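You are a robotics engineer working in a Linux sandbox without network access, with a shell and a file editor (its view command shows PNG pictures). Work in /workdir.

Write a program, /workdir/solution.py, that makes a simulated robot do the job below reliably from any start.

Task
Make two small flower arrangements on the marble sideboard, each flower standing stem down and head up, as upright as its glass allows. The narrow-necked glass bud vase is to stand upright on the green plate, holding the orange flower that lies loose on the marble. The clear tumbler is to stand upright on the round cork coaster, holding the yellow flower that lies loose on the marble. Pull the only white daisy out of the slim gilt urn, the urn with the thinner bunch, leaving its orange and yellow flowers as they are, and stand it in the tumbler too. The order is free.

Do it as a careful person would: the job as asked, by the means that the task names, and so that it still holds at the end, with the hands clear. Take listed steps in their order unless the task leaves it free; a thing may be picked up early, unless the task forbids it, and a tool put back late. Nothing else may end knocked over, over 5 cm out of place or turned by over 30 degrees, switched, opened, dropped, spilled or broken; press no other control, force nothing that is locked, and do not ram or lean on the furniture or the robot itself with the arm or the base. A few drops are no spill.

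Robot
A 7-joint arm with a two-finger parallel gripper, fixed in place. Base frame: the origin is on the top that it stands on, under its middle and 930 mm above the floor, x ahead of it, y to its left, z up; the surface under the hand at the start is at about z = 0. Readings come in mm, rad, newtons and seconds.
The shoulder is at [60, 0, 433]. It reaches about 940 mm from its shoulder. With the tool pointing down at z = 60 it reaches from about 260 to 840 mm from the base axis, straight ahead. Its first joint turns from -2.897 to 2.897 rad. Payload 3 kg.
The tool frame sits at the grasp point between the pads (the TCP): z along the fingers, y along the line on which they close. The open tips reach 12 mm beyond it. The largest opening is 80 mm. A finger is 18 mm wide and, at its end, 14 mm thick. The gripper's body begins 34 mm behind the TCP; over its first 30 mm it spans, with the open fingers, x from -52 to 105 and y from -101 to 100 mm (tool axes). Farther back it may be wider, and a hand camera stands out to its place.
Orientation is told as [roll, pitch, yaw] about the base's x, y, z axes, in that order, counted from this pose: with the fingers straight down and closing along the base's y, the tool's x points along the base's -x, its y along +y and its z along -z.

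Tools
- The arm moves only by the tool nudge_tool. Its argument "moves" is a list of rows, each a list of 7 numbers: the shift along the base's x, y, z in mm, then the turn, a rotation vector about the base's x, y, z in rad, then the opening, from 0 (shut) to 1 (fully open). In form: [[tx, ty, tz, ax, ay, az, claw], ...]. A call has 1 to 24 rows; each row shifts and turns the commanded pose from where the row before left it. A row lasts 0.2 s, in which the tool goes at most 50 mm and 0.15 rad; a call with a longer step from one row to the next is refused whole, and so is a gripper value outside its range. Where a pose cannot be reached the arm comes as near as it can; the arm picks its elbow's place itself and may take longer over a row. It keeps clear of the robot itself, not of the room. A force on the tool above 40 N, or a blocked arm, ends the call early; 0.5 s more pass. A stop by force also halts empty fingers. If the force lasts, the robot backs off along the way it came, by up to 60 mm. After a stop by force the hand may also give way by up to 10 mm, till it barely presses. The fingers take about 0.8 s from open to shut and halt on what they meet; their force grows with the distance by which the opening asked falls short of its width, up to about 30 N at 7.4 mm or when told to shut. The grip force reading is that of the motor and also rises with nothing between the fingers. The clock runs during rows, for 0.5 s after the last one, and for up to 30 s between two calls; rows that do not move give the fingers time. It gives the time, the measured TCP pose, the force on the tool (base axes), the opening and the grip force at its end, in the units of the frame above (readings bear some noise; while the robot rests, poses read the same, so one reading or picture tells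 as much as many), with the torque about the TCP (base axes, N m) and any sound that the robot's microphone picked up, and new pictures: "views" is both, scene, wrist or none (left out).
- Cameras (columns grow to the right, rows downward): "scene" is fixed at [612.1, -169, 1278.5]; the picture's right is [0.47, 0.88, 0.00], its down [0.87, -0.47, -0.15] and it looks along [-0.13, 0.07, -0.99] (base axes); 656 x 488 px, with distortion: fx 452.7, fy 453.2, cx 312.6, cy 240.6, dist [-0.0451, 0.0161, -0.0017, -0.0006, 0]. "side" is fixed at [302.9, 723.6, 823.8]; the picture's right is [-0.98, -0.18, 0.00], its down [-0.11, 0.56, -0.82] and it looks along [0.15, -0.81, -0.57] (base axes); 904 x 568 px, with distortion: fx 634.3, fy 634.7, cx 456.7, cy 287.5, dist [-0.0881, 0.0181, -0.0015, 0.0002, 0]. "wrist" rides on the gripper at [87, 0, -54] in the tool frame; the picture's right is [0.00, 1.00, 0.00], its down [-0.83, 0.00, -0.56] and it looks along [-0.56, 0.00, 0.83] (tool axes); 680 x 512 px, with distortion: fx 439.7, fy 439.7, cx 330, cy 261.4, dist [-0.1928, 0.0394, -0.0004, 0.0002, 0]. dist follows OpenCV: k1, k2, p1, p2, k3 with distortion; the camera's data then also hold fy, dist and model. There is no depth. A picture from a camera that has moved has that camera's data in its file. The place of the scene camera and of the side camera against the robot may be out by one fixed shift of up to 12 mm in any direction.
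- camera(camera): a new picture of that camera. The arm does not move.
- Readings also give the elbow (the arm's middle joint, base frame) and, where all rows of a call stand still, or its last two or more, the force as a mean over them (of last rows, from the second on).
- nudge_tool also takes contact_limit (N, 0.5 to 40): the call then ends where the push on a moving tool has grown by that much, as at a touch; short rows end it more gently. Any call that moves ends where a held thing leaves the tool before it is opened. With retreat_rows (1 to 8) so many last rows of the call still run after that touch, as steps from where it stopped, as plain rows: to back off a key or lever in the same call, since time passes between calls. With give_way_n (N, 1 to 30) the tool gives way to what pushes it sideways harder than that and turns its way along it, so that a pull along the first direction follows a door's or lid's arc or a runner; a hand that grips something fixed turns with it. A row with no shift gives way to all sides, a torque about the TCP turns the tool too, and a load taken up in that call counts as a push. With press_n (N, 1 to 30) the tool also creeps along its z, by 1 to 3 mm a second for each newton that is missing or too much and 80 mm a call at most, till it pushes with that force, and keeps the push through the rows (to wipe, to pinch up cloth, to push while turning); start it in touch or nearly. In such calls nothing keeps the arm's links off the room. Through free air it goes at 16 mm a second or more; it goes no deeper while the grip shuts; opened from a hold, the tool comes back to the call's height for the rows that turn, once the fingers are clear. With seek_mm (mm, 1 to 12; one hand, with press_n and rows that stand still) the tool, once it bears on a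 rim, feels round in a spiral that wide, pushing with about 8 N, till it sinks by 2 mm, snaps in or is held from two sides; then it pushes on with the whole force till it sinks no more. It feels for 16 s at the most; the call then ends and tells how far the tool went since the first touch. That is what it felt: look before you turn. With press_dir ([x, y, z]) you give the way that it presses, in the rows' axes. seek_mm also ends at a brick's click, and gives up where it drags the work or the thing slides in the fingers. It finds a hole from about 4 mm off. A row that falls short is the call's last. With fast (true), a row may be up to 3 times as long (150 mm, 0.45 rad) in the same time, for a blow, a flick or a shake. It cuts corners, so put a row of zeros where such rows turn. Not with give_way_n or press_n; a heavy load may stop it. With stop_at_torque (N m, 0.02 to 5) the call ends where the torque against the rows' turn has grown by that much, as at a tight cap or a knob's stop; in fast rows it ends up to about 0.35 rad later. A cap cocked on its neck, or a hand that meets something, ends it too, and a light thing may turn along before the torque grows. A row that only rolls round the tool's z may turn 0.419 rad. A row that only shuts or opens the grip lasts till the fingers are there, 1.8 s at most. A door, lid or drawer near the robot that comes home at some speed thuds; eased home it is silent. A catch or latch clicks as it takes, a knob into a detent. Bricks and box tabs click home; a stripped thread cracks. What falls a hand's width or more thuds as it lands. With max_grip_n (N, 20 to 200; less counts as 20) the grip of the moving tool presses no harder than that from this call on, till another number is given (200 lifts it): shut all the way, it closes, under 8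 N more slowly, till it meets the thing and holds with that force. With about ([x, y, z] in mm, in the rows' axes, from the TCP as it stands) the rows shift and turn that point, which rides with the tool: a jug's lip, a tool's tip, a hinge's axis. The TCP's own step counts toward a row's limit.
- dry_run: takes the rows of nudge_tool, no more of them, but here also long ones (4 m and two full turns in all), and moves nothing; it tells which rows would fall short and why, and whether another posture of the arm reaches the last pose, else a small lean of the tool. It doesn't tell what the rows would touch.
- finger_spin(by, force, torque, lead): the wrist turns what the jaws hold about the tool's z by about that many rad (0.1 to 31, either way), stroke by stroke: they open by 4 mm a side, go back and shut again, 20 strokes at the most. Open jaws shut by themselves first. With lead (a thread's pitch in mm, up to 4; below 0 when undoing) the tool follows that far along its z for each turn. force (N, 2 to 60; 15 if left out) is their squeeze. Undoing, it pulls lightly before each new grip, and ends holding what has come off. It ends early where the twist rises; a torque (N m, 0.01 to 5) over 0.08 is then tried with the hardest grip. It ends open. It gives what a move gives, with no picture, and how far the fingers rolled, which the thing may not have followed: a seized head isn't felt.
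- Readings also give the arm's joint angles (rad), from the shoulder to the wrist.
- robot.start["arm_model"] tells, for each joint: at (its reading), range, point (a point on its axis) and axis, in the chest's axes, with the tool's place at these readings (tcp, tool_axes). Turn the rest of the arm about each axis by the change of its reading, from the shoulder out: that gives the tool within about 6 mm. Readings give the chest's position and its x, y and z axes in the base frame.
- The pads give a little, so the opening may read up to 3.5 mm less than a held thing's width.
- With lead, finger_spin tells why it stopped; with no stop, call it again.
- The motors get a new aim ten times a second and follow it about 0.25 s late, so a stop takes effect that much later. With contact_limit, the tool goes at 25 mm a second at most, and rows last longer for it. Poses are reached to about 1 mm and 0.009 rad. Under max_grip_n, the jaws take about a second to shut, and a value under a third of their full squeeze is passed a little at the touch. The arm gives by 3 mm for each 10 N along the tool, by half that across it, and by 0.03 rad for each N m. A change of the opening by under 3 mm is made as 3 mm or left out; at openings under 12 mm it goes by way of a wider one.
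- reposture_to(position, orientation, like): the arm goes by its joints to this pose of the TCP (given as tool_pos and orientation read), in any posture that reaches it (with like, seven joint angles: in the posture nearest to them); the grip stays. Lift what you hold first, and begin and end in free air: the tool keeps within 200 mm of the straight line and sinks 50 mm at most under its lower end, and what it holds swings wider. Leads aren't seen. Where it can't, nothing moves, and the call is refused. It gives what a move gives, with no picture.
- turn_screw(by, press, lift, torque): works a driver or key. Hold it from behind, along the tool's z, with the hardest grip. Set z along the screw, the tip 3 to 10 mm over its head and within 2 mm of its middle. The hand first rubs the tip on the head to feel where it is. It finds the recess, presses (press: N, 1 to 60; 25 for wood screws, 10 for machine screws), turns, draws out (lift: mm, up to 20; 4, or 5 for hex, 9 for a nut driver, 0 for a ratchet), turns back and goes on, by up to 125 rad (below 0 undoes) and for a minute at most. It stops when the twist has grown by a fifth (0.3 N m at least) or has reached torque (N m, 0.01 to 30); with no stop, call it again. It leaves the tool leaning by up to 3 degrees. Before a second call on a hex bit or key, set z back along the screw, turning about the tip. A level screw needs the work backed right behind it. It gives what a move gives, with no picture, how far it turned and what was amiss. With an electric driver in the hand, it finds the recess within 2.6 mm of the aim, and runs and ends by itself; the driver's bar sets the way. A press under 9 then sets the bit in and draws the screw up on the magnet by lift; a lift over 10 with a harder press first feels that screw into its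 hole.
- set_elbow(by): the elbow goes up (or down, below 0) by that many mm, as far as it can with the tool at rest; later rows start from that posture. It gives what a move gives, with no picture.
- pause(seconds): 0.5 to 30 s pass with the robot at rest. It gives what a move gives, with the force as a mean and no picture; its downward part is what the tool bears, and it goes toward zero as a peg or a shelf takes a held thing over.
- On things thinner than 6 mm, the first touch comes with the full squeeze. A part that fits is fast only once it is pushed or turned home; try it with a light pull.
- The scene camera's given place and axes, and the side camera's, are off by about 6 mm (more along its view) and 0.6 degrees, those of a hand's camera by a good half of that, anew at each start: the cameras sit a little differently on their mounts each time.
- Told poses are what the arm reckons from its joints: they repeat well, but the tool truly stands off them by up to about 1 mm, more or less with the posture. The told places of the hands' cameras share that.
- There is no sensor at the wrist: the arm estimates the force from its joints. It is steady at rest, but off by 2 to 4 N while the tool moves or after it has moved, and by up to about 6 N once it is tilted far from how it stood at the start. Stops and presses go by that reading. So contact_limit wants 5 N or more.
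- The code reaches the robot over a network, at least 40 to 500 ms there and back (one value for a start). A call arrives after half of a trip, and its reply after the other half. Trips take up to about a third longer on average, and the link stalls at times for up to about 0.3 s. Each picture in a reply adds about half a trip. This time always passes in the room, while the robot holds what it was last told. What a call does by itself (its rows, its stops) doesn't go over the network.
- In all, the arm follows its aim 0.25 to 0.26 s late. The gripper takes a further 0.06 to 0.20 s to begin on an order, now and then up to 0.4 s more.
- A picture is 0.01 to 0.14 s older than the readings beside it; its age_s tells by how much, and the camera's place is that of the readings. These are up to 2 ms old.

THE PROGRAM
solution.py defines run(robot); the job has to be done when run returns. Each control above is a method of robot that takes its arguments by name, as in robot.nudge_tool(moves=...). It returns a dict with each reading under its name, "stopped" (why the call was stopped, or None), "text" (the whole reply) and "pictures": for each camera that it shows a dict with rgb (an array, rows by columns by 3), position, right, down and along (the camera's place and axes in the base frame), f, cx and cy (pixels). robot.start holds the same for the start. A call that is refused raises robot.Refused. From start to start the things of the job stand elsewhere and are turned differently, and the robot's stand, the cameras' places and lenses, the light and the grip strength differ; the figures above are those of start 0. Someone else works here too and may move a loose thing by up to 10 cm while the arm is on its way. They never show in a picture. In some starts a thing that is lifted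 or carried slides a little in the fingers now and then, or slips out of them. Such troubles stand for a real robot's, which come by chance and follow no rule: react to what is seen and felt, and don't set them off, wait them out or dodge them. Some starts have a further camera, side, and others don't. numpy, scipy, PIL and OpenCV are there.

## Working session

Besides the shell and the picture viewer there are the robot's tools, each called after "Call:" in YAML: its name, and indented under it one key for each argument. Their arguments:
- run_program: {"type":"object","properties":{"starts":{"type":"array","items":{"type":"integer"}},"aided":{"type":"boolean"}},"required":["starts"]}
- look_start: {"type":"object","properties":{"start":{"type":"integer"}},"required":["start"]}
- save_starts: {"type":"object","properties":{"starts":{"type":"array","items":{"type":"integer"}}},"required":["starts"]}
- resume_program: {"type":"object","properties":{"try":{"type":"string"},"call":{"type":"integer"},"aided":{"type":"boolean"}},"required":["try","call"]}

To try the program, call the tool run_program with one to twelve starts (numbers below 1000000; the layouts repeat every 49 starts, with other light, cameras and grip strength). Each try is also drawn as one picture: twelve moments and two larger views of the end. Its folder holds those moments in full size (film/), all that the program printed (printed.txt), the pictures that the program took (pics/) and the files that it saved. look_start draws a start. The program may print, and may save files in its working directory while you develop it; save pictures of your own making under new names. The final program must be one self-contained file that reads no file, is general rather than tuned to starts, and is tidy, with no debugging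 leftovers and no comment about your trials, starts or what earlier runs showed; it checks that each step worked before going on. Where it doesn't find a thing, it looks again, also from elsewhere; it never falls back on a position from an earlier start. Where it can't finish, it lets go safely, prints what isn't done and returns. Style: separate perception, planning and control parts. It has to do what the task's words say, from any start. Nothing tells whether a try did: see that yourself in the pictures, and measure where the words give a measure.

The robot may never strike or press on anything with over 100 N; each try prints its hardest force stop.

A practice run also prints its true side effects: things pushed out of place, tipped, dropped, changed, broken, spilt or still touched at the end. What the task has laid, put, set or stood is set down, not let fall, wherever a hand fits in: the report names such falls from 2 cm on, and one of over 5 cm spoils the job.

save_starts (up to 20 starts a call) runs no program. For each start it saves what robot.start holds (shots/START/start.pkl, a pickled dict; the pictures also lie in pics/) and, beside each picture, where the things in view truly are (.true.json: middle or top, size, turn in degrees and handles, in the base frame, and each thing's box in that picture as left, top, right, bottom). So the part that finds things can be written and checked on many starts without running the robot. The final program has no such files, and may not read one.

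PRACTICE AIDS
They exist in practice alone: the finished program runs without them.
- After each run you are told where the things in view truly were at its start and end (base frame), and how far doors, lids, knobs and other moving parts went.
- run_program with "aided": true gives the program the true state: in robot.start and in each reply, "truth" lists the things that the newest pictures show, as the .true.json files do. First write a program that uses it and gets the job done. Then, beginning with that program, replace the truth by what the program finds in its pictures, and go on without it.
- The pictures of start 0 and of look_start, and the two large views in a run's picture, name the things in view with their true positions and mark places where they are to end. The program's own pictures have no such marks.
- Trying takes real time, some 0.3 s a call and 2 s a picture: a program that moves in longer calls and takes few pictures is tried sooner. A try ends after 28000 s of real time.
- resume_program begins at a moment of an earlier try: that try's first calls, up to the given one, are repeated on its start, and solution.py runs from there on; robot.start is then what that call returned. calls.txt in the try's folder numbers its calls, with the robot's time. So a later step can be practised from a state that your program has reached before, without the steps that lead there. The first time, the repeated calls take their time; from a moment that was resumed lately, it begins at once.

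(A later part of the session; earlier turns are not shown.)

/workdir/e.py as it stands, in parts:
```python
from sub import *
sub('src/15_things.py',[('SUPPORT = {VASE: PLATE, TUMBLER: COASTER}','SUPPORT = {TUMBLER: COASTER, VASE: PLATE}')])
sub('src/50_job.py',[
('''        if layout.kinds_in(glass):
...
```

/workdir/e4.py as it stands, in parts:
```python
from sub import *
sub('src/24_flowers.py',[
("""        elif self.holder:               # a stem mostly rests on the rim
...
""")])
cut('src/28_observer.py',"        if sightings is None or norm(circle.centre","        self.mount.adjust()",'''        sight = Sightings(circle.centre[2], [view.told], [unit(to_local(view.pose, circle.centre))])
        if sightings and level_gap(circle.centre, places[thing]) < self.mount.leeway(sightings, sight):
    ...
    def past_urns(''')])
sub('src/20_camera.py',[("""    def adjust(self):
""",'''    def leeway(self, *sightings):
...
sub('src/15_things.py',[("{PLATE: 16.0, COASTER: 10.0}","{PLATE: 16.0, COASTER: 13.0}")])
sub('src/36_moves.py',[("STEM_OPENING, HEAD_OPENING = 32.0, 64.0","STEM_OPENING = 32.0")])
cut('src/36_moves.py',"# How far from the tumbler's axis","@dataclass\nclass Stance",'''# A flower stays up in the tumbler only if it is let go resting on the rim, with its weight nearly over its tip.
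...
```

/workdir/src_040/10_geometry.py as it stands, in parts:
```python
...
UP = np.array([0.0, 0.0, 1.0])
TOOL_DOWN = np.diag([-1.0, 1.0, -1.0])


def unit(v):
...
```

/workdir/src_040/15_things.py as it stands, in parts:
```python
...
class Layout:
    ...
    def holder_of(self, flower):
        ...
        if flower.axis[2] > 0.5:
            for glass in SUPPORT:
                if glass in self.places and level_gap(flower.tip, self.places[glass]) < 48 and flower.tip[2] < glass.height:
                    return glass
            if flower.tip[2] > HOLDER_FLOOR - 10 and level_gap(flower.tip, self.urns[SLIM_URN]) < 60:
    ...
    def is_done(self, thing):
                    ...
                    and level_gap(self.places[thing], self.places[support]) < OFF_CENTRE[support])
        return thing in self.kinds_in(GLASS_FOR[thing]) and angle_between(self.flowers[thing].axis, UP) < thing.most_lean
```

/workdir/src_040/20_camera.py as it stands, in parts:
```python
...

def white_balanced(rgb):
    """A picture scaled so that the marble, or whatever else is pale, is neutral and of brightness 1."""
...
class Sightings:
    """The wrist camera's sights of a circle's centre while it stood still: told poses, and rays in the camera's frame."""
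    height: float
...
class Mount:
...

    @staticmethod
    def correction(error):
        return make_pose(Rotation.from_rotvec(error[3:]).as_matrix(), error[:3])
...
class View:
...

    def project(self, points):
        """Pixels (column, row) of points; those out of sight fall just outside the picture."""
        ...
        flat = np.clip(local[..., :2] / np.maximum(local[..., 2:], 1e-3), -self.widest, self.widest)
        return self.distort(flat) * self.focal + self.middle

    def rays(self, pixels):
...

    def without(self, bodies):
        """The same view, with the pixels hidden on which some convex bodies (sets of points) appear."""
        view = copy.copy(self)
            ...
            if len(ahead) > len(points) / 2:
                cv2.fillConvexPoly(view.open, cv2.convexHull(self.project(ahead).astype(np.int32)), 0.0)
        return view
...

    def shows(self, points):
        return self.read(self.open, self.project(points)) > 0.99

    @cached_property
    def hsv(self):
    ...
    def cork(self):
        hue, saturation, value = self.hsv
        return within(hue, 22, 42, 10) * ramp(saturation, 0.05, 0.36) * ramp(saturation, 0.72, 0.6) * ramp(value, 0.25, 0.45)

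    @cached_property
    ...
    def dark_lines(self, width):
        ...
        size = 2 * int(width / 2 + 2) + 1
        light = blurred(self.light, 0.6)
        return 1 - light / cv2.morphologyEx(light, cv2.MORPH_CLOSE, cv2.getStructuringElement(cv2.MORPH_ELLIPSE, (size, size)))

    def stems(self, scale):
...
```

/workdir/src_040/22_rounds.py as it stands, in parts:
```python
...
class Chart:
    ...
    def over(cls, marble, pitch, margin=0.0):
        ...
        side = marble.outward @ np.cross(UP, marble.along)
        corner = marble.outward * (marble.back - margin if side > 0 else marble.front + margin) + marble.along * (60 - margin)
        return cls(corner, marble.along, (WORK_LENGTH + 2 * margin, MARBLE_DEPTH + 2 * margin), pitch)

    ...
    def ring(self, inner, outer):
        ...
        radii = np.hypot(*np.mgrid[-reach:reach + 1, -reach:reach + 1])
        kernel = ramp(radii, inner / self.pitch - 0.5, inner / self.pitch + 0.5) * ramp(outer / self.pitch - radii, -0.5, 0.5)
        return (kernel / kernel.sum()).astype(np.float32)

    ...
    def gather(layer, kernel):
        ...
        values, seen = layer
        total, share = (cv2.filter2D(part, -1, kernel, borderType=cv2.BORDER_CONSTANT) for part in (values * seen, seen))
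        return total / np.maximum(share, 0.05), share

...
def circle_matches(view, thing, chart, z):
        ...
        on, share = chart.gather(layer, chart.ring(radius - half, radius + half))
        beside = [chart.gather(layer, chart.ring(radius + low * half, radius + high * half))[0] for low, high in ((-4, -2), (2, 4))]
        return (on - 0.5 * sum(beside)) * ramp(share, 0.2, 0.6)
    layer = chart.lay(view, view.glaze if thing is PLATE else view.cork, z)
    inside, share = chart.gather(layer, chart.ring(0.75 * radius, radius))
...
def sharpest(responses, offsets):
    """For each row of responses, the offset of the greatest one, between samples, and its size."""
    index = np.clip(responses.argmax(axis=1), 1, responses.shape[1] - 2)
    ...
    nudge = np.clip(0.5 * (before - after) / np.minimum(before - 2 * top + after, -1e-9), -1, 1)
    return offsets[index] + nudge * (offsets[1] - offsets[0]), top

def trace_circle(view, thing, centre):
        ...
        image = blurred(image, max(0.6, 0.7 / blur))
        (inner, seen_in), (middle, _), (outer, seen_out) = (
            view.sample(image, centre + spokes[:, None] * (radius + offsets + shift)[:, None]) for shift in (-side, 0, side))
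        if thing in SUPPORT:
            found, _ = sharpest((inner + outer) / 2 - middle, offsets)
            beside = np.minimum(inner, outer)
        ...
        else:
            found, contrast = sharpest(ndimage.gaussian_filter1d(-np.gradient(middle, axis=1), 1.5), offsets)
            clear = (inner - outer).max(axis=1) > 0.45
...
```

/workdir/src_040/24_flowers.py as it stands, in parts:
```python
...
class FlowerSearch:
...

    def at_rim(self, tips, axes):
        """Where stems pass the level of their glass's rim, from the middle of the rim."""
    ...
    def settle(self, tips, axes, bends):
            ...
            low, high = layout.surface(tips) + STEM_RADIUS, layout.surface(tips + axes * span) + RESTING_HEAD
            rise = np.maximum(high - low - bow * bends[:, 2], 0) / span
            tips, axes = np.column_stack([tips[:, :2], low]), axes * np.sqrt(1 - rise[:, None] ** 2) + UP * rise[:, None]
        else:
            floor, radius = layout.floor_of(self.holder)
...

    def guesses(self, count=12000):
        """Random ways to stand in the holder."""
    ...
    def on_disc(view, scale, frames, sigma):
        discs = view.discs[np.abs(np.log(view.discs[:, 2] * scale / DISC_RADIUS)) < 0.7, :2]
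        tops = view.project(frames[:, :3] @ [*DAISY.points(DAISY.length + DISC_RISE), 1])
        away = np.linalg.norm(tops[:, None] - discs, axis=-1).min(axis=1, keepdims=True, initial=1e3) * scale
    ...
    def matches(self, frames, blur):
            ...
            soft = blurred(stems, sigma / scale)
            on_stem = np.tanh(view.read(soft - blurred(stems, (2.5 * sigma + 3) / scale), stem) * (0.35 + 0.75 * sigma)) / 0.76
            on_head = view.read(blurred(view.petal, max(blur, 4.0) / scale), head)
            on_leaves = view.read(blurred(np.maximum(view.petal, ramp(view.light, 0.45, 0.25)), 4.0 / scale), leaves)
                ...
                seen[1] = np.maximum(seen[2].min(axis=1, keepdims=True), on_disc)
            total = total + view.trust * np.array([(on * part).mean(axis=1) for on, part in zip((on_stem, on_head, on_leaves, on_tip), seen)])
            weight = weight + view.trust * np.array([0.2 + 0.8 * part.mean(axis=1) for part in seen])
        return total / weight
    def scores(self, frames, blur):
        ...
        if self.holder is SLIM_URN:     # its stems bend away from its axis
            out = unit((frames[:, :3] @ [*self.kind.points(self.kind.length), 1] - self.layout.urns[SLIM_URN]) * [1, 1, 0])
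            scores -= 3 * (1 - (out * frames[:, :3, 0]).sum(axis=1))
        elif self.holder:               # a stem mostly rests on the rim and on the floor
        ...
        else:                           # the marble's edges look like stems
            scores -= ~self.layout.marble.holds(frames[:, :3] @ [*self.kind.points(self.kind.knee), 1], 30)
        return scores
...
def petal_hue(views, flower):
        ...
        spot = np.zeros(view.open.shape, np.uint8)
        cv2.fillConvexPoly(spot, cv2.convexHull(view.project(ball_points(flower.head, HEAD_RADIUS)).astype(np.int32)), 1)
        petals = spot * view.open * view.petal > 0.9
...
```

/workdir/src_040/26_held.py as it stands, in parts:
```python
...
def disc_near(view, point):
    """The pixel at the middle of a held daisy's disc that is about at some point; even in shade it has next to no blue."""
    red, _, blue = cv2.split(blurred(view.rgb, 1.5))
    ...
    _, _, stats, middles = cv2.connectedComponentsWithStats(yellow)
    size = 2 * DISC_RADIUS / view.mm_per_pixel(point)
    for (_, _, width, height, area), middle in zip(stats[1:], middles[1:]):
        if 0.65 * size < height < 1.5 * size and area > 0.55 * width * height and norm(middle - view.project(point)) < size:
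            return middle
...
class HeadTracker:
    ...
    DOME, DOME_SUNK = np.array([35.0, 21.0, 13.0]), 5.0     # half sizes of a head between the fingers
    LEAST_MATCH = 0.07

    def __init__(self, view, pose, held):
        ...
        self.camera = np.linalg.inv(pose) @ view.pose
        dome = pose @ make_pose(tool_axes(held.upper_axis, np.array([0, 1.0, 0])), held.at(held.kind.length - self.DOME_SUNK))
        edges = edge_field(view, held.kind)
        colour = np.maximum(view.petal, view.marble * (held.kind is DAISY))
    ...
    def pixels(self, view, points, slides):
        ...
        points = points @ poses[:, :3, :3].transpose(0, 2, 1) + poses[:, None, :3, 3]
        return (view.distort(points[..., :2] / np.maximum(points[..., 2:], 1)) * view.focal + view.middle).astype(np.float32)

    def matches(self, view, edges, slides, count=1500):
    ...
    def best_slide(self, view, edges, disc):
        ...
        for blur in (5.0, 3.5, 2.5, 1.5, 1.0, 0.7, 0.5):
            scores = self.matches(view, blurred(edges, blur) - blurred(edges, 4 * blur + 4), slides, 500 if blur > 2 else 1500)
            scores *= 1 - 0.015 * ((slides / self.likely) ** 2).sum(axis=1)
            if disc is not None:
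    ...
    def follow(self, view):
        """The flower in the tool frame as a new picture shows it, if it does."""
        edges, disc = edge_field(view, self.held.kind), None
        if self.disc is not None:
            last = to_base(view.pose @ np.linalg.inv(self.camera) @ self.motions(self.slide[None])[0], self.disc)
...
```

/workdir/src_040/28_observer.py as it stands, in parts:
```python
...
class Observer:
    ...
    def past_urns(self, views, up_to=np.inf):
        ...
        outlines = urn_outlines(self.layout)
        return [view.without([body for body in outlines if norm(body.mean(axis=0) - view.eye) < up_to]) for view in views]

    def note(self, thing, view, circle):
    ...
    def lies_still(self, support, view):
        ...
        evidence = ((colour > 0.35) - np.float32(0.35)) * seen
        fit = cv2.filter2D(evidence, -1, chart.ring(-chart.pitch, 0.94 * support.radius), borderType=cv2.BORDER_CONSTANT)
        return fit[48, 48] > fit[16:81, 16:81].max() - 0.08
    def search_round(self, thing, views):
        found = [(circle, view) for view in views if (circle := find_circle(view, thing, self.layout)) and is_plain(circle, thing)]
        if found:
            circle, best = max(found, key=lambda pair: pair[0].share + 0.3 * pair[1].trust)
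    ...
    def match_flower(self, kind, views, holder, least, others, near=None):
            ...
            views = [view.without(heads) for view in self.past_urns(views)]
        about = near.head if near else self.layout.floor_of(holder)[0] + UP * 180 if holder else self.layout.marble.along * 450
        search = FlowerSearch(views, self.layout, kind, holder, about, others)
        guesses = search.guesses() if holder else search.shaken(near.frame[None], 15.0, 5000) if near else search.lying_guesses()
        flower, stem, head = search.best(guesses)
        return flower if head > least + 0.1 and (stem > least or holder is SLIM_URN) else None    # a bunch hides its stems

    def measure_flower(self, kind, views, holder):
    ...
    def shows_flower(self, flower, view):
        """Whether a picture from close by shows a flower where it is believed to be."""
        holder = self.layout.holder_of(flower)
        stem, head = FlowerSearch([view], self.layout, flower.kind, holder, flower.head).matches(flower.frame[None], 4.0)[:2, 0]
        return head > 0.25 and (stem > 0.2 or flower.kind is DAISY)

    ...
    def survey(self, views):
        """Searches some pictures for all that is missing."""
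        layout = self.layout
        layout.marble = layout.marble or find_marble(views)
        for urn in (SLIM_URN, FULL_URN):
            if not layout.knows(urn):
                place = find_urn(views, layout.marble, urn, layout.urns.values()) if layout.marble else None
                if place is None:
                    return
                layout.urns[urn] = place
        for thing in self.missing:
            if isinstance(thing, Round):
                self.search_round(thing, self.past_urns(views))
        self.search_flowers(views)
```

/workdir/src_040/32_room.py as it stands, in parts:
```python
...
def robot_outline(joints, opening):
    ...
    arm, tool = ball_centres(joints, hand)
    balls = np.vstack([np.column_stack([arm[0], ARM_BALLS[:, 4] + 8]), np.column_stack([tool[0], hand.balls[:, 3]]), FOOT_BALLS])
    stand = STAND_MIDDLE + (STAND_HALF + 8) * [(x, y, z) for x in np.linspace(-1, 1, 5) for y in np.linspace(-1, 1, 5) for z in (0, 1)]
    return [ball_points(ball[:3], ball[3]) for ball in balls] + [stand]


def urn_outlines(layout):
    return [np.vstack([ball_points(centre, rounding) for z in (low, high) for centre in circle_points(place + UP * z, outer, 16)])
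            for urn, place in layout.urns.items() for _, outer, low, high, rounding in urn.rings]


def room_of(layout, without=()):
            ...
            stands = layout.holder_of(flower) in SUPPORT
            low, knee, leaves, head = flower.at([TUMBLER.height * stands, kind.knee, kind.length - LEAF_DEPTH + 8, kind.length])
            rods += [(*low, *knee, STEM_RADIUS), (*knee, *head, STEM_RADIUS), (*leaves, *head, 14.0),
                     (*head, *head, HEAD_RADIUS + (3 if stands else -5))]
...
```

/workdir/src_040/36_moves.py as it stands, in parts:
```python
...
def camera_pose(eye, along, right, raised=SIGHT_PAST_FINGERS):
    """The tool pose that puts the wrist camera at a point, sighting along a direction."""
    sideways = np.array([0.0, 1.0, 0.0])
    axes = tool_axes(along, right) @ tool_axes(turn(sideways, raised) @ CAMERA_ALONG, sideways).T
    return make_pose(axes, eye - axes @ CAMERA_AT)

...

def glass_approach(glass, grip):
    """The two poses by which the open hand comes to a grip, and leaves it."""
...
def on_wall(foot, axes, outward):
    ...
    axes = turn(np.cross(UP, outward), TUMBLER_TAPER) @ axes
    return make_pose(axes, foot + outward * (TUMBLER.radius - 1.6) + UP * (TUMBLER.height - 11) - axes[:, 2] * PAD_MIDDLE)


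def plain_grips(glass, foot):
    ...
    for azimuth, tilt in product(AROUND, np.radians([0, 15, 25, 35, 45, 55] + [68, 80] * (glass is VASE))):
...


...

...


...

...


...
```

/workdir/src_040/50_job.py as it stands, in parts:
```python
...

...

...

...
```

```bash
cd /workdir && cat > e5.py <<'E'
from sub import sub
sub('src/15_things.py',[
("""            for glass in SUPPORT:
                if glass in self.places and level_gap(flower.tip, self.places[glass]) < 48 and flower.tip[2] < glass.height:
""","""            for glass in filter(self.knows, SUPPORT):
                if level_gap(flower.tip, self.places[glass]) < 48 and flower.tip[2] < glass.height:
"""),
("""        return thing in self.kinds_in(GLASS_FOR[thing]) and angle_between(self.flowers[thing].axis, UP) < thing.most_lean
""","""        return (thing in self.kinds_in(GLASS_FOR[thing])
                and angle_between(self.flowers[thing].axis, UP) < thing.most_lean)
"""),
])
sub('src/20_camera.py',[
('''"""The wrist camera's sights of a circle's centre while it stood still: told poses, and rays in the camera's frame."""''',
 '''"""The wrist camera's sights of an unmoved circle's centre: told poses, and rays in the camera's frame."""'''),
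("""        return within(hue, 22, 42, 10) * ramp(saturation, 0.05, 0.36) * ramp(saturation, 0.72, 0.6) * ramp(value, 0.25, 0.45)
""","""        tinted = ramp(saturation, 0.05, 0.36) * ramp(saturation, 0.72, 0.6)
        return within(hue, 22, 42, 10) * tinted * ramp(value, 0.25, 0.45)
"""),
("""        light = blurred(self.light, 0.6)
        return 1 - light / cv2.morphologyEx(light, cv2.MORPH_CLOSE, cv2.getStructuringElement(cv2.MORPH_ELLIPSE, (size, size)))
""","""        light, disc = blurred(self.light, 0.6), cv2.getStructuringElement(cv2.MORPH_ELLIPSE, (size, size))
        return 1 - light / cv2.morphologyEx(light, cv2.MORPH_CLOSE, disc)
"""),
("""    def shows(self, points):
        return self.read(self.open, self.project(points)) > 0.99

""",""),
("""    def without(self, bodies):
""","""    def hull(self, points):
        return cv2.convexHull(self.project(points).astype(np.int32))

    def without(self, bodies):
"""),
("cv2.convexHull(self.project(ahead).astype(np.int32))","self.hull(ahead)"),
])
sub('src/22_rounds.py',[
("""        corner = marble.outward * (marble.back - margin if side > 0 else marble.front + margin) + marble.along * (60 - margin)
""","""        edge = marble.back - margin if side > 0 else marble.front + margin
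        corner = marble.outward * edge + marble.along * (60 - margin)
"""),
("""        kernel = ramp(radii, inner / self.pitch - 0.5, inner / self.pitch + 0.5) * ramp(outer / self.pitch - radii, -0.5, 0.5)
""","""        kernel = ramp(radii - inner / self.pitch, -0.5, 0.5) * ramp(outer / self.pitch - radii, -0.5, 0.5)
"""),
("""        total, share = (cv2.filter2D(part, -1, kernel, borderType=cv2.BORDER_CONSTANT) for part in (values * seen, seen))
""","""        total, share = filtered(values * seen, kernel), filtered(seen, kernel)
"""),
("""        beside = [chart.gather(layer, chart.ring(radius + low * half, radius + high * half))[0] for low, high in ((-4, -2), (2, 4))]
""","""        beside = [chart.gather(layer, chart.ring(radius + low * half, radius + high * half))[0]
                  for low, high in ((-4, -2), (2, 4))]
"""),
("""        (inner, seen_in), (middle, _), (outer, seen_out) = (
            view.sample(image, centre + spokes[:, None] * (radius + offsets + shift)[:, None]) for shift in (-side, 0, side))
""","""        (inner, seen_in), (middle, _), (outer, seen_out) = (
            view.sample(image, centre + spokes[:, None] * (radius + offsets + shift)[:, None])
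            for shift in (-side, 0, side))
"""),
("found, _ = sharpest(","found = sharpest("),
("found, contrast = sharpest(","found = sharpest("),
("the offset of the greatest one, between samples, and its size.","the offset of the greatest one, between samples."),
("nudge * (offsets[1] - offsets[0]), top","nudge * (offsets[1] - offsets[0])"),
])
sub('src/20_camera.py',[("""def white_balanced(rgb):""","""def filtered(image, kernel):
    return cv2.filter2D(image, -1, kernel, borderType=cv2.BORDER_CONSTANT)


def white_balanced(rgb):""")])
sub('src/24_flowers.py',[
("""            rise = np.maximum(high - low - bow * bends[:, 2], 0) / span
            tips, axes = np.column_stack([tips[:, :2], low]), axes * np.sqrt(1 - rise[:, None] ** 2) + UP * rise[:, None]
""","""            rise = np.maximum(high - low - bow * bends[:, 2], 0)[:, None] / span
            tips, axes = np.column_stack([tips[:, :2], low]), axes * np.sqrt(1 - rise ** 2) + UP * rise
"""),
("""            on_stem = np.tanh(view.read(soft - blurred(stems, (2.5 * sigma + 3) / scale), stem) * (0.35 + 0.75 * sigma)) / 0.76
""","""            ridges = soft - blurred(stems, (2.5 * sigma + 3) / scale)
            on_stem = np.tanh(view.read(ridges, stem) * (0.35 + 0.75 * sigma)) / 0.76
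"""),
("""            total = total + view.trust * np.array([(on * part).mean(axis=1) for on, part in zip((on_stem, on_head, on_leaves, on_tip), seen)])
""","""            found = (on_stem, on_head, on_leaves, on_tip)
            total = total + view.trust * np.array([(on * part).mean(axis=1) for on, part in zip(found, seen)])
"""),
("""            out = unit((frames[:, :3] @ [*self.kind.points(self.kind.length), 1] - self.layout.urns[SLIM_URN]) * [1, 1, 0])
""","""            out = unit((self.at(frames, self.kind.length) - self.layout.urns[SLIM_URN]) * [1, 1, 0])
"""),
("frames[:, :3] @ [*self.kind.points(self.kind.knee), 1]","self.at(frames, self.kind.knee)"),
("""    @staticmethod
    def on_disc(view, scale, frames, sigma):""","""    def on_disc(self, view, scale, frames, sigma):"""),
("frames[:, :3] @ [*DAISY.points(DAISY.length + DISC_RISE), 1]","self.at(frames, DAISY.length + DISC_RISE)"),
("""    def at_rim(self, tips, axes):""","""    def at(self, frames, distance):
        return frames[:, :3] @ [*self.kind.points(distance), 1]

    def at_rim(self, tips, axes):"""),
("cv2.convexHull(view.project(ball_points(flower.head, HEAD_RADIUS)).astype(np.int32))","view.hull(ball_points(flower.head, HEAD_RADIUS))"),
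])
sub('src/26_held.py',[
('''"""The pixel at the middle of a held daisy's disc that is about at some point; even in shade it has next to no blue."""''',
 '''"""The middle pixel of a held daisy's disc, near some point; even in shade the disc has next to no blue."""'''),
("""    size = 2 * DISC_RADIUS / view.mm_per_pixel(point)
""","""    size, near = 2 * DISC_RADIUS / view.mm_per_pixel(point), view.project(point)
"""),
("norm(middle - view.project(point)) < size","norm(middle - near) < size"),
("""        dome = pose @ make_pose(tool_axes(held.upper_axis, np.array([0, 1.0, 0])), held.at(held.kind.length - self.DOME_SUNK))
""","""        dome = pose @ make_pose(tool_axes(held.upper_axis, CLOSING), held.at(held.kind.length - self.DOME_SUNK))
"""),
("""        return (view.distort(points[..., :2] / np.maximum(points[..., 2:], 1)) * view.focal + view.middle).astype(np.float32)
""","""        return view.pixels(points[..., :2] / np.maximum(points[..., 2:], 1)).astype(np.float32)
"""),
("""            scores = self.matches(view, blurred(edges, blur) - blurred(edges, 4 * blur + 4), slides, 500 if blur > 2 else 1500)
""","""            details = blurred(edges, blur) - blurred(edges, 4 * blur + 4)
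            scores = self.matches(view, details, slides, 500 if blur > 2 else 1500)
"""),
])
sub('src/20_camera.py',[
("""        return self.distort(flat) * self.focal + self.middle
""","""        return self.pixels(flat)
"""),
("""    def project(self, points):""","""    def pixels(self, flat):
        return self.distort(flat) * self.focal + self.middle

    def project(self, points):"""),
])
sub('src/10_geometry.py',[("""TOOL_DOWN = np.diag([-1.0, 1.0, -1.0])
""","""TOOL_DOWN = np.diag([-1.0, 1.0, -1.0])
CLOSING = np.array([0.0, 1.0, 0.0])     # the line on which the fingers close, in the tool frame
""")])
sub('src/28_observer.py',[
("""        return [view.without([body for body in outlines if norm(body.mean(axis=0) - view.eye) < up_to]) for view in views]
""","""        return [view.without(body for body in outlines if norm(body.mean(axis=0) - view.eye) < up_to) for view in views]
"""),
("cv2.filter2D(evidence, -1, chart.ring(-chart.pitch, 0.94 * support.radius), borderType=cv2.BORDER_CONSTANT)","filtered(evidence, chart.ring(-chart.pitch, 0.94 * support.radius))"),
("""        found = [(circle, view) for view in views if (circle := find_circle(view, thing, self.layout)) and is_plain(circle, thing)]
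""","""        circles = [find_circle(view, thing, self.layout) for view in views]
        found = [(circle, view) for circle, view in zip(circles, views) if circle and is_plain(circle, thing)]
"""),
("""        about = near.head if near else self.layout.floor_of(holder)[0] + UP * 180 if holder else self.layout.marble.along * 450
        search = FlowerSearch(views, self.layout, kind, holder, about, others)
        guesses = search.guesses() if holder else search.shaken(near.frame[None], 15.0, 5000) if near else search.lying_guesses()
        flower, stem, head = search.best(guesses)
        return flower if head > least + 0.1 and (stem > least or holder is SLIM_URN) else None    # a bunch hides its stems
""","""        layout = self.layout
        about = near.head if near else layout.floor_of(holder)[0] + UP * 180 if holder else layout.marble.along * 450
        search = FlowerSearch(views, layout, kind, holder, about, others)
        if holder:
            guesses = search.standing_guesses()
        else:
            guesses = search.shaken(near.frame[None], 15.0, 5000) if near else search.lying_guesses()
        flower, stem, head = search.best(guesses)
        hidden_stem = holder is SLIM_URN
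        return flower if head > least + 0.1 and (stem > least or hidden_stem) else None
"""),
("""        holder = self.layout.holder_of(flower)
        stem, head = FlowerSearch([view], self.layout, flower.kind, holder, flower.head).matches(flower.frame[None], 4.0)[:2, 0]
""","""        search = FlowerSearch([view], self.layout, flower.kind, self.layout.holder_of(flower), flower.head)
        stem, head = search.matches(flower.frame[None], 4.0)[:2, 0]
"""),
])
sub('src/24_flowers.py',[("def guesses(self","def standing_guesses(self")])
sub('src/32_room.py',[
("""    balls = np.vstack([np.column_stack([arm[0], ARM_BALLS[:, 4] + 8]), np.column_stack([tool[0], hand.balls[:, 3]]), FOOT_BALLS])
    stand = STAND_MIDDLE + (STAND_HALF + 8) * [(x, y, z) for x in np.linspace(-1, 1, 5) for y in np.linspace(-1, 1, 5) for z in (0, 1)]
    return [ball_points(ball[:3], ball[3]) for ball in balls] + [stand]
""","""    balls = [*zip(arm[0], ARM_BALLS[:, 4] + 8), *zip(tool[0], hand.balls[:, 3]), *zip(FOOT_BALLS[:, :3], FOOT_BALLS[:, 3])]
    stand = STAND_MIDDLE + (STAND_HALF + 8) * list(product(np.linspace(-1, 1, 5), np.linspace(-1, 1, 5), (0, 1)))
    return [ball_points(centre, radius) for centre, radius in balls] + [stand]
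""".replace("""    balls = [*zip(arm[0], ARM_BALLS[:, 4] + 8), *zip(tool[0], hand.balls[:, 3]), *zip(FOOT_BALLS[:, :3], FOOT_BALLS[:, 3])]
""","""    balls = [*zip(arm[0], ARM_BALLS[:, 4] + 8), *zip(tool[0], hand.balls[:, 3])]
    balls += zip(FOOT_BALLS[:, :3], FOOT_BALLS[:, 3])
""")),
("""    return [np.vstack([ball_points(centre, rounding) for z in (low, high) for centre in circle_points(place + UP * z, outer, 16)])
""","""    return [np.vstack([ball_points(centre, rounding)
                       for z in (low, high) for centre in circle_points(place + UP * z, outer, 16)])
"""),
("""            low, knee, leaves, head = flower.at([TUMBLER.height * stands, kind.knee, kind.length - LEAF_DEPTH + 8, kind.length])
""","""            low, knee = flower.at([TUMBLER.height * stands, kind.knee])
            leaves, head = flower.at([kind.length - LEAF_DEPTH + 8, kind.length])
"""),
])
sub('src/36_moves.py',[
("""    sideways = np.array([0.0, 1.0, 0.0])
    axes = tool_axes(along, right) @ tool_axes(turn(sideways, raised) @ CAMERA_ALONG, sideways).T
""","""    axes = tool_axes(along, right) @ tool_axes(turn(CLOSING, raised) @ CAMERA_ALONG, CLOSING).T
"""),
("np.array([0, 1.0, 0])), norm(held.head","CLOSING), norm(held.head"),
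("""    return make_pose(axes, foot + outward * (TUMBLER.radius - 1.6) + UP * (TUMBLER.height - 11) - axes[:, 2] * PAD_MIDDLE)
""","""    return pinch(axes, foot + outward * (TUMBLER.radius - 1.6) + UP * (TUMBLER.height - 11))
"""),
("make_pose(axes, foot + UP * (glass.height - 20) - axes[:, 2] * PAD_MIDDLE)","pinch(axes, foot + UP * (glass.height - 20))"),
("""def stem_grip(flower, distance, axes):
    return make_pose(axes, flower.at(distance) - axes[:, 2] * PAD_MIDDLE)


""",""),
("stem_grip(flower, flower.kind.hold - nearer, axes)","pinch(axes, flower.at(flower.kind.hold - nearer))"),
("stem_grip(daisy, DAISY_HOLD_IN_URN, tool_axes(along, np.cross(along, daisy.upper_axis)))","pinch(tool_axes(along, np.cross(along, daisy.upper_axis)), daisy.at(DAISY_HOLD_IN_URN))"),
("""def glass_approach(glass, grip):""",'''def pinch(axes, point):
    """The tool pose with some axes that has the middle of its pads at a point."""
    return make_pose(axes, point - axes[:, 2] * PAD_MIDDLE)


def glass_approach(glass, grip):'''),
("Grips on the vase's neck or the tumbler's wall. The hand tilts so that its camera keeps looking down on the rim.","Grips on the vase's neck or the tumbler's wall, tilted so that the camera keeps looking down on the rim."),
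("Grips on a far-off tumbler: a finger of the wide open hand hooks the near rim and tips the glass into the hand.","Grips on a far-off tumbler: a finger hooks the near rim and tips the glass into the wide open hand."),
("""        at_goal = min(0.15 * spin ** 2 + stretch_cost(greatest_bend(carried(grip.upright, foot, goal, spin))) for spin in SPINS)
""","""        at_goal = min(spin_cost(spin) + stretch_cost(greatest_bend(carried(grip.upright, foot, goal, spin)))
                      for spin in SPINS)
"""),
("""        options.append(Manoeuvre(legs + [Leg(shifted(grip.poses[-1], UP * 20), free_room, full_hand)], grip.cost + at_goal / 2, grip))
""","""        lifted = Leg(shifted(grip.poses[-1], UP * 20), free_room, full_hand)
        options.append(Manoeuvre(legs + [lifted], grip.cost + at_goal / 2, grip))
"""),
("""def carried(pose, foot, place, spin):""","""def spin_cost(spin):
    return 0.15 * spin ** 2


def carried(pose, foot, place, spin):"""),
("""            cost = 0.15 * spin ** 2 + (height - 40) / 25 + (abs(detour) + drawn) / 150 + 5 * (not layout.marble.holds(middle, 60))
""","""            cost = spin_cost(spin) + (height - 40) / 25 + (abs(detour) + drawn) / 150
            cost += 5 * (not layout.marble.holds(middle, 60))
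"""),
("""            poses = [shifted(grip, -heading(azimuth) * 35 + UP * 14), grip] + [shifted(grip, UP * lift) for lift in lifts]
            options.append(Manoeuvre([Leg(pose, room, hand) for pose in poses], 3 * aside ** 2 + 6 * (pitch - np.radians(30))))
""","""            shifts = [UP * 14 - heading(azimuth) * 35, 0.0] + [UP * lift for lift in lifts]
            legs = [Leg(shifted(grip, shift), room, hand) for shift in shifts]
            options.append(Manoeuvre(legs, 3 * aside ** 2 + 6 * (pitch - np.radians(30))))
"""),
("""    motion = shifted(turned_about(np.eye(4), turn_between(old.upper_axis, new.upper_axis), hold), new.at(new.kind.hold) - hold)
    return [motion @ pose for pose in poses]
""","""    matrix, shift = turn_between(old.upper_axis, new.upper_axis), new.at(new.kind.hold) - hold
    return [shifted(turned_about(pose, matrix, hold), shift) for pose in poses]
"""),
("Ways for the wide open hand to leave a flower; the yellow one back and down, out from under a head that might sink.","Ways for the open hand to leave a flower; the yellow one back and down, from under a head that might sink."),
("""        return [Manoeuvre([Leg(stop, room, hand) for stop in (pose, clear, shifted(clear, UP * rise))], (130 - rise) / 60)
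                for rise in (130.0, 90.0, 50.0)]
""","""        for rise in (130.0, 90.0, 50.0):
            legs = [Leg(stop, room, hand) for stop in (pose, clear, shifted(clear, UP * rise))]
            options.append(Manoeuvre(legs, (130 - rise) / 60))
        return options
"""),
("""                options.append(Manoeuvre([Leg(above, room, full), Leg(down, room, full), Leg(above, room, Hand(STEM_OPENING))]))
""","""                options.append(Manoeuvre([Leg(above, room, full), Leg(down, room, full), Leg(above, room, empty)]))
"""),
("""    room, full = room_of(layout), Hand(5.0, flower_load(held), near_top=True)
""","""    room, full, empty = room_of(layout), Hand(5.0, flower_load(held), near_top=True), Hand(STEM_OPENING)
"""),
])
sub('src/50_job.py',[
("""        plans = (cheapest(look_options(self.layout, target, distance * more, self.hand, tilts, ignore, unlike, raised), self.arm.joints)
                 for more in (1.0, 1.3, 1.7))
        self.begin(next(filter(None, plans), None), 'a place to look from')
""","""        for farther in (1.0, 1.3, 1.7):
            options = look_options(self.layout, target, distance * farther, self.hand, tilts, ignore, unlike, raised)
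            if plan := cheapest(options, self.arm.joints):
                break
        self.begin(plan, 'a place to look from')
"""),
("""            views.append(self.look(place + UP * (thing.height + rise), distance, tilts, [thing, SWAY, *contents], views))
""","""            target = place + UP * (thing.height + rise)
            views.append(self.look(target, distance, tilts, [thing, SWAY, *contents], views))
"""),
("""                layout.flowers.update({kind: layout.flowers[kind].moved(shifted(np.eye(4), shift)) for kind in contents})
""","""                for kind in contents:
                    layout.flowers[kind] = Flower(kind, shifted(layout.flowers[kind].frame, shift))
"""),
("The steps that would help now, the most pressing first: a method, its thing, and how often it may be tried.","The steps that would help, the most pressing first: a method, its thing, and how often to try it."),
("""            step = (self.insert_flower, held, 3) if layout.knows(GLASS_FOR[held]) else (self.search, frozenset(missing), 1)
""","""            step = (self.insert_flower, held, 3) if layout.knows(GLASS_FOR[held]) else (self.search, missing, 1)
"""),
("layout, held, missing = self.layout, self.layout.held, self.observer.missing","layout, held, missing = self.layout, self.layout.held, frozenset(self.observer.missing)"),
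("[(self.search, frozenset(missing), 2)]","[(self.search, missing, 2)]"),
("""        steps += [(self.pick_glass, glass, 5) for glass, support in SUPPORT.items() if glass in to_take and layout.knows(support)]
""","""        steps += [(self.pick_glass, glass, 5) for glass in SUPPORT if glass in to_take and layout.knows(SUPPORT[glass])]
"""),
("""        return steps + [(self.inspect, glass, 2) for glass in SUPPORT if layout.knows(glass) and glass not in self.inspected]
""","""        unseen = [glass for glass in SUPPORT if layout.knows(glass) and glass not in self.inspected]
        return steps + [(self.inspect, glass, 2) for glass in unseen]
"""),
("""        return next(((method, thing) for method, thing, most in self.wanted_steps() if self.tries[method, thing] < most), None)
""","""        for method, thing, most in self.wanted_steps():
            if self.tries[method, thing] < most:
                return method, thing
        return None
"""),
])
E
python3 e5.py && ./build.sh && python3 unused.py; awk 'length>120 {print FILENAME":"FNR": "$0}' src/*.py; cat ds.py | head -40; cat t18.py
```

```text
once: ['numpy']
lower_flower {'kind'}
{100: 225, 120: 0, 125: 0, 130: 0, 135: 0, 140: 0} 2545
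import base as B, numpy as np, cv2, glob, pickle, time, lg
from dev import load
from truelay import true_layout
np.set_printoptions(precision=1,suppress=True,linewidth=220)
def shot_view(i,cam='scene'):
    s=pickle.load(open(f'shots/{i}/start.pkl','rb')); v=B.View(s['pictures'][cam]); return v.without(B.robot_outline(np.array(s['joint angles']),80))
def view(e,mount=None):
    v=load(e['file'],B.View,(mount or B.Mount()) if e['camera']=='wrist' else None)
    if 'joints' in e: q=e['joints']
    else:
        P=B.postures(e['pose']); q=P[np.argmin(np.abs(P[:,2])+0.3*np.abs(P[:,4]))]
    return v.without(B.robot_outline(q,e['opening']))
RUNS=['runs/017_start%d'%i for i in range(1,7)]+['runs/016_start1','runs/016_start2']
def num(r): return int(r.split('start')[1])
SURV=[r for r in sorted(glob.glob('runs/018_start*'),key=num)]+RUNS[:6]
def survey_views(r,mount=None):
    log=lg.read(r); seen={}
    for e in log:
        if e['label'][:5] in('looko','scene') and e['label'] not in seen: seen[e['label']]=e
    return [view(e,mount) for e in seen.values()]
def true_mount(r):
    m=B.Mount(); m.error=pickle.load(open('mounts.pkl','rb'))[r]; m.pose=m.correction(m.error); return m
def show(v,gain=170,gamma=1.0):
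    return (255*np.clip(v.rgb*gain/255,0,1)**gamma).astype(np.uint8)[:,:,::-1].copy()
def dots(im,v,pts,col=(255,0,255),s=1,off=(0,0)):
    for p in v.project(np.atleast_2d(pts)): cv2.circle(im,tuple(((p-off+.5)*s).astype(int)),1,col,-1)
def zoom(v,centre,half,size=460,gamma=1.0):
    c=v.project(centre); h=int(half/v.mm_per_pixel(centre)); im=show(v,gamma=gamma); off=c.astype(int)-h
    im=cv2.copyMakeBorder(im,900,900,900,900,0)[off[1]+900:off[1]+900+2*h,off[0]+900:off[0]+900+2*h]; s=size/(2*h)
    return cv2.resize(im,(size,size),interpolation=cv2.INTER_CUBIC),dict(s=s,off=off)
def layout_of(e):
    T={t.name:t for t in B.THINGS+(B.SWAY,)}
    return B.Layout(B.Marble(*e['marble']),{T[k]:v for k,v in e['urns'].items()},{T[k]:v for k,v in e['places'].items()},{T[k]:B.Flower(T[k],v) for k,v in e['flowers'].items()})
def obs(e):
    o=B.Observer(); o.layout=layout_of(e); o.mount.error=e['mount']; o.mount.pose=o.mount.correction(e['mount']); return o
def leg_gaps(m): return [round(float(B.hand_clearance(B.to_base(l.pose,l.hand.balls[:,:3]),l.room,l.hand))) for l in m.legs]
from ds import *
import sys
L=lg.read('runs/027_start0'); HD=B.Flower(B.DAISY,[e for e in L if e['held']=='white daisy' and e['flower'] is not None][2]['flower'])
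now=[e for e in L if e['held']=='white daisy'][2]['joints']
def done_layout(i):
    lay=true_layout(B,i)[0]
    for g,s in B.SUPPORT.items(): lay.places[g]=lay.places[s]+B.UP*s.floor
    lay.flowers.pop(B.DAISY,None); return lay
if __name__=='__main__':
  for i in eval(sys.argv[1]):
    lay=done_layout(i); c=lay.places[B.TUMBLER]; a0=B.bearing(c); t=time.time(); D=lambda v: np.degrees(B.wrap(B.bearing(v)-a0))
    p=B.plan_insertion(lay,HD,now); s=f'{i} r {np.hypot(*c[:2]):.0f} t {time.time()-t:.1f} '
    if p:
        s+='D %.1f az %.0f '%(p.cost,D(p.note.out)); lay.flowers[B.DAISY]=p.note.flower
        k=B.plan_flower_pick(lay,lay.flowers[B.YELLOW],now); s+='pick %s '%(k and round(k.cost,1)); lay.flowers.pop(B.YELLOW)
        q=B.plan_insertion(lay,B.AS_PICKED,p.joints)
        if q:
            s+='Y %.1f az %.0f fing %.0f '%(q.cost,D(q.note.out),np.degrees(B.wrap(B.bearing(q.poses[-1][:3,2])-B.bearing(q.note.out)))); lay.flowers[B.YELLOW]=q.note.flower
        else: s+='Y NONE '
        k=B.plan_flower_pick(lay,lay.flowers[B.ORANGE],now); s+='pick %s '%(k and round(k.cost,1)); lay.flowers.pop(B.ORANGE)
        o=B.plan_insertion(lay,B.Flower(B.ORANGE,B.AS_PICKED.frame),now); s+='O %s'%(o and round(o.cost,1))
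    else: s+='D NONE'
    print(s,flush=True)
```

```bash
cd /workdir && cat > e5.py <<'E'
from sub import sub
sub('src/26_held.py',[
("    LEAST_MATCH = 0.07\n","    LEAST_EDGES, LEAST_MATCH = 50, 0.07\n"),
("""        edges, disc = edge_field(view, self.held.kind), None
""","""        if len(self.points) < self.LEAST_EDGES:
            return None
        edges, disc = edge_field(view, self.held.kind), None
"""),
])
sub('src/50_job.py',[("def lower_flower(self, kind):","def lower_flower(self, _):")])
E
python3 e5.py && ./build.sh && python3 t18.py "range(0,3)" && cat sumr.sh
```

```text
0 r 678 t 6.1 D 0.9 az -107 pick 0.4 Y 1.5 az 148 fing -180 pick 0.5 O 1.1
1 r 730 t 3.8 D 0.8 az -116 pick 0.3 Y 1.5 az 154 fing -180 pick 0.2 O 1.0
2 r 722 t 2.6 D 0.5 az -150 pick 0.4 Y 1.3 az 135 fing -180 pick 0.2 O 1.0
#!/bin/sh
# summary of one run number
python3 t16.py "runs/$1_*" | awk '{print $1,$5,"D"$7$8,"Y"$11$12,"O",$15}' | tr '\n' ';'; echo
grep -H "Setback\|Not done\|Trace" runs/$1_*/dev.txt | sed 's/runs.//; s/.dev.txt//' | cut -c1-150 | uniq -c
grep -H CHANGED runs/$1_*/dev.txt | python3 -c "
import sys,re,numpy as np
for l in sys.stdin:
    n=[float(x) for x in re.findall(r'-?\d+\.?\d*',l.split('CHANGED')[1])]
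    a,b=np.array(n[:3]),np.array(n[3:6]); d=np.hypot(*(a-b)[:2])
    if d>7: print(l[5:17],l.split('CHANGED')[1].strip(),round(d),'reach',round(np.hypot(b[0]-60,b[1])))
"
```

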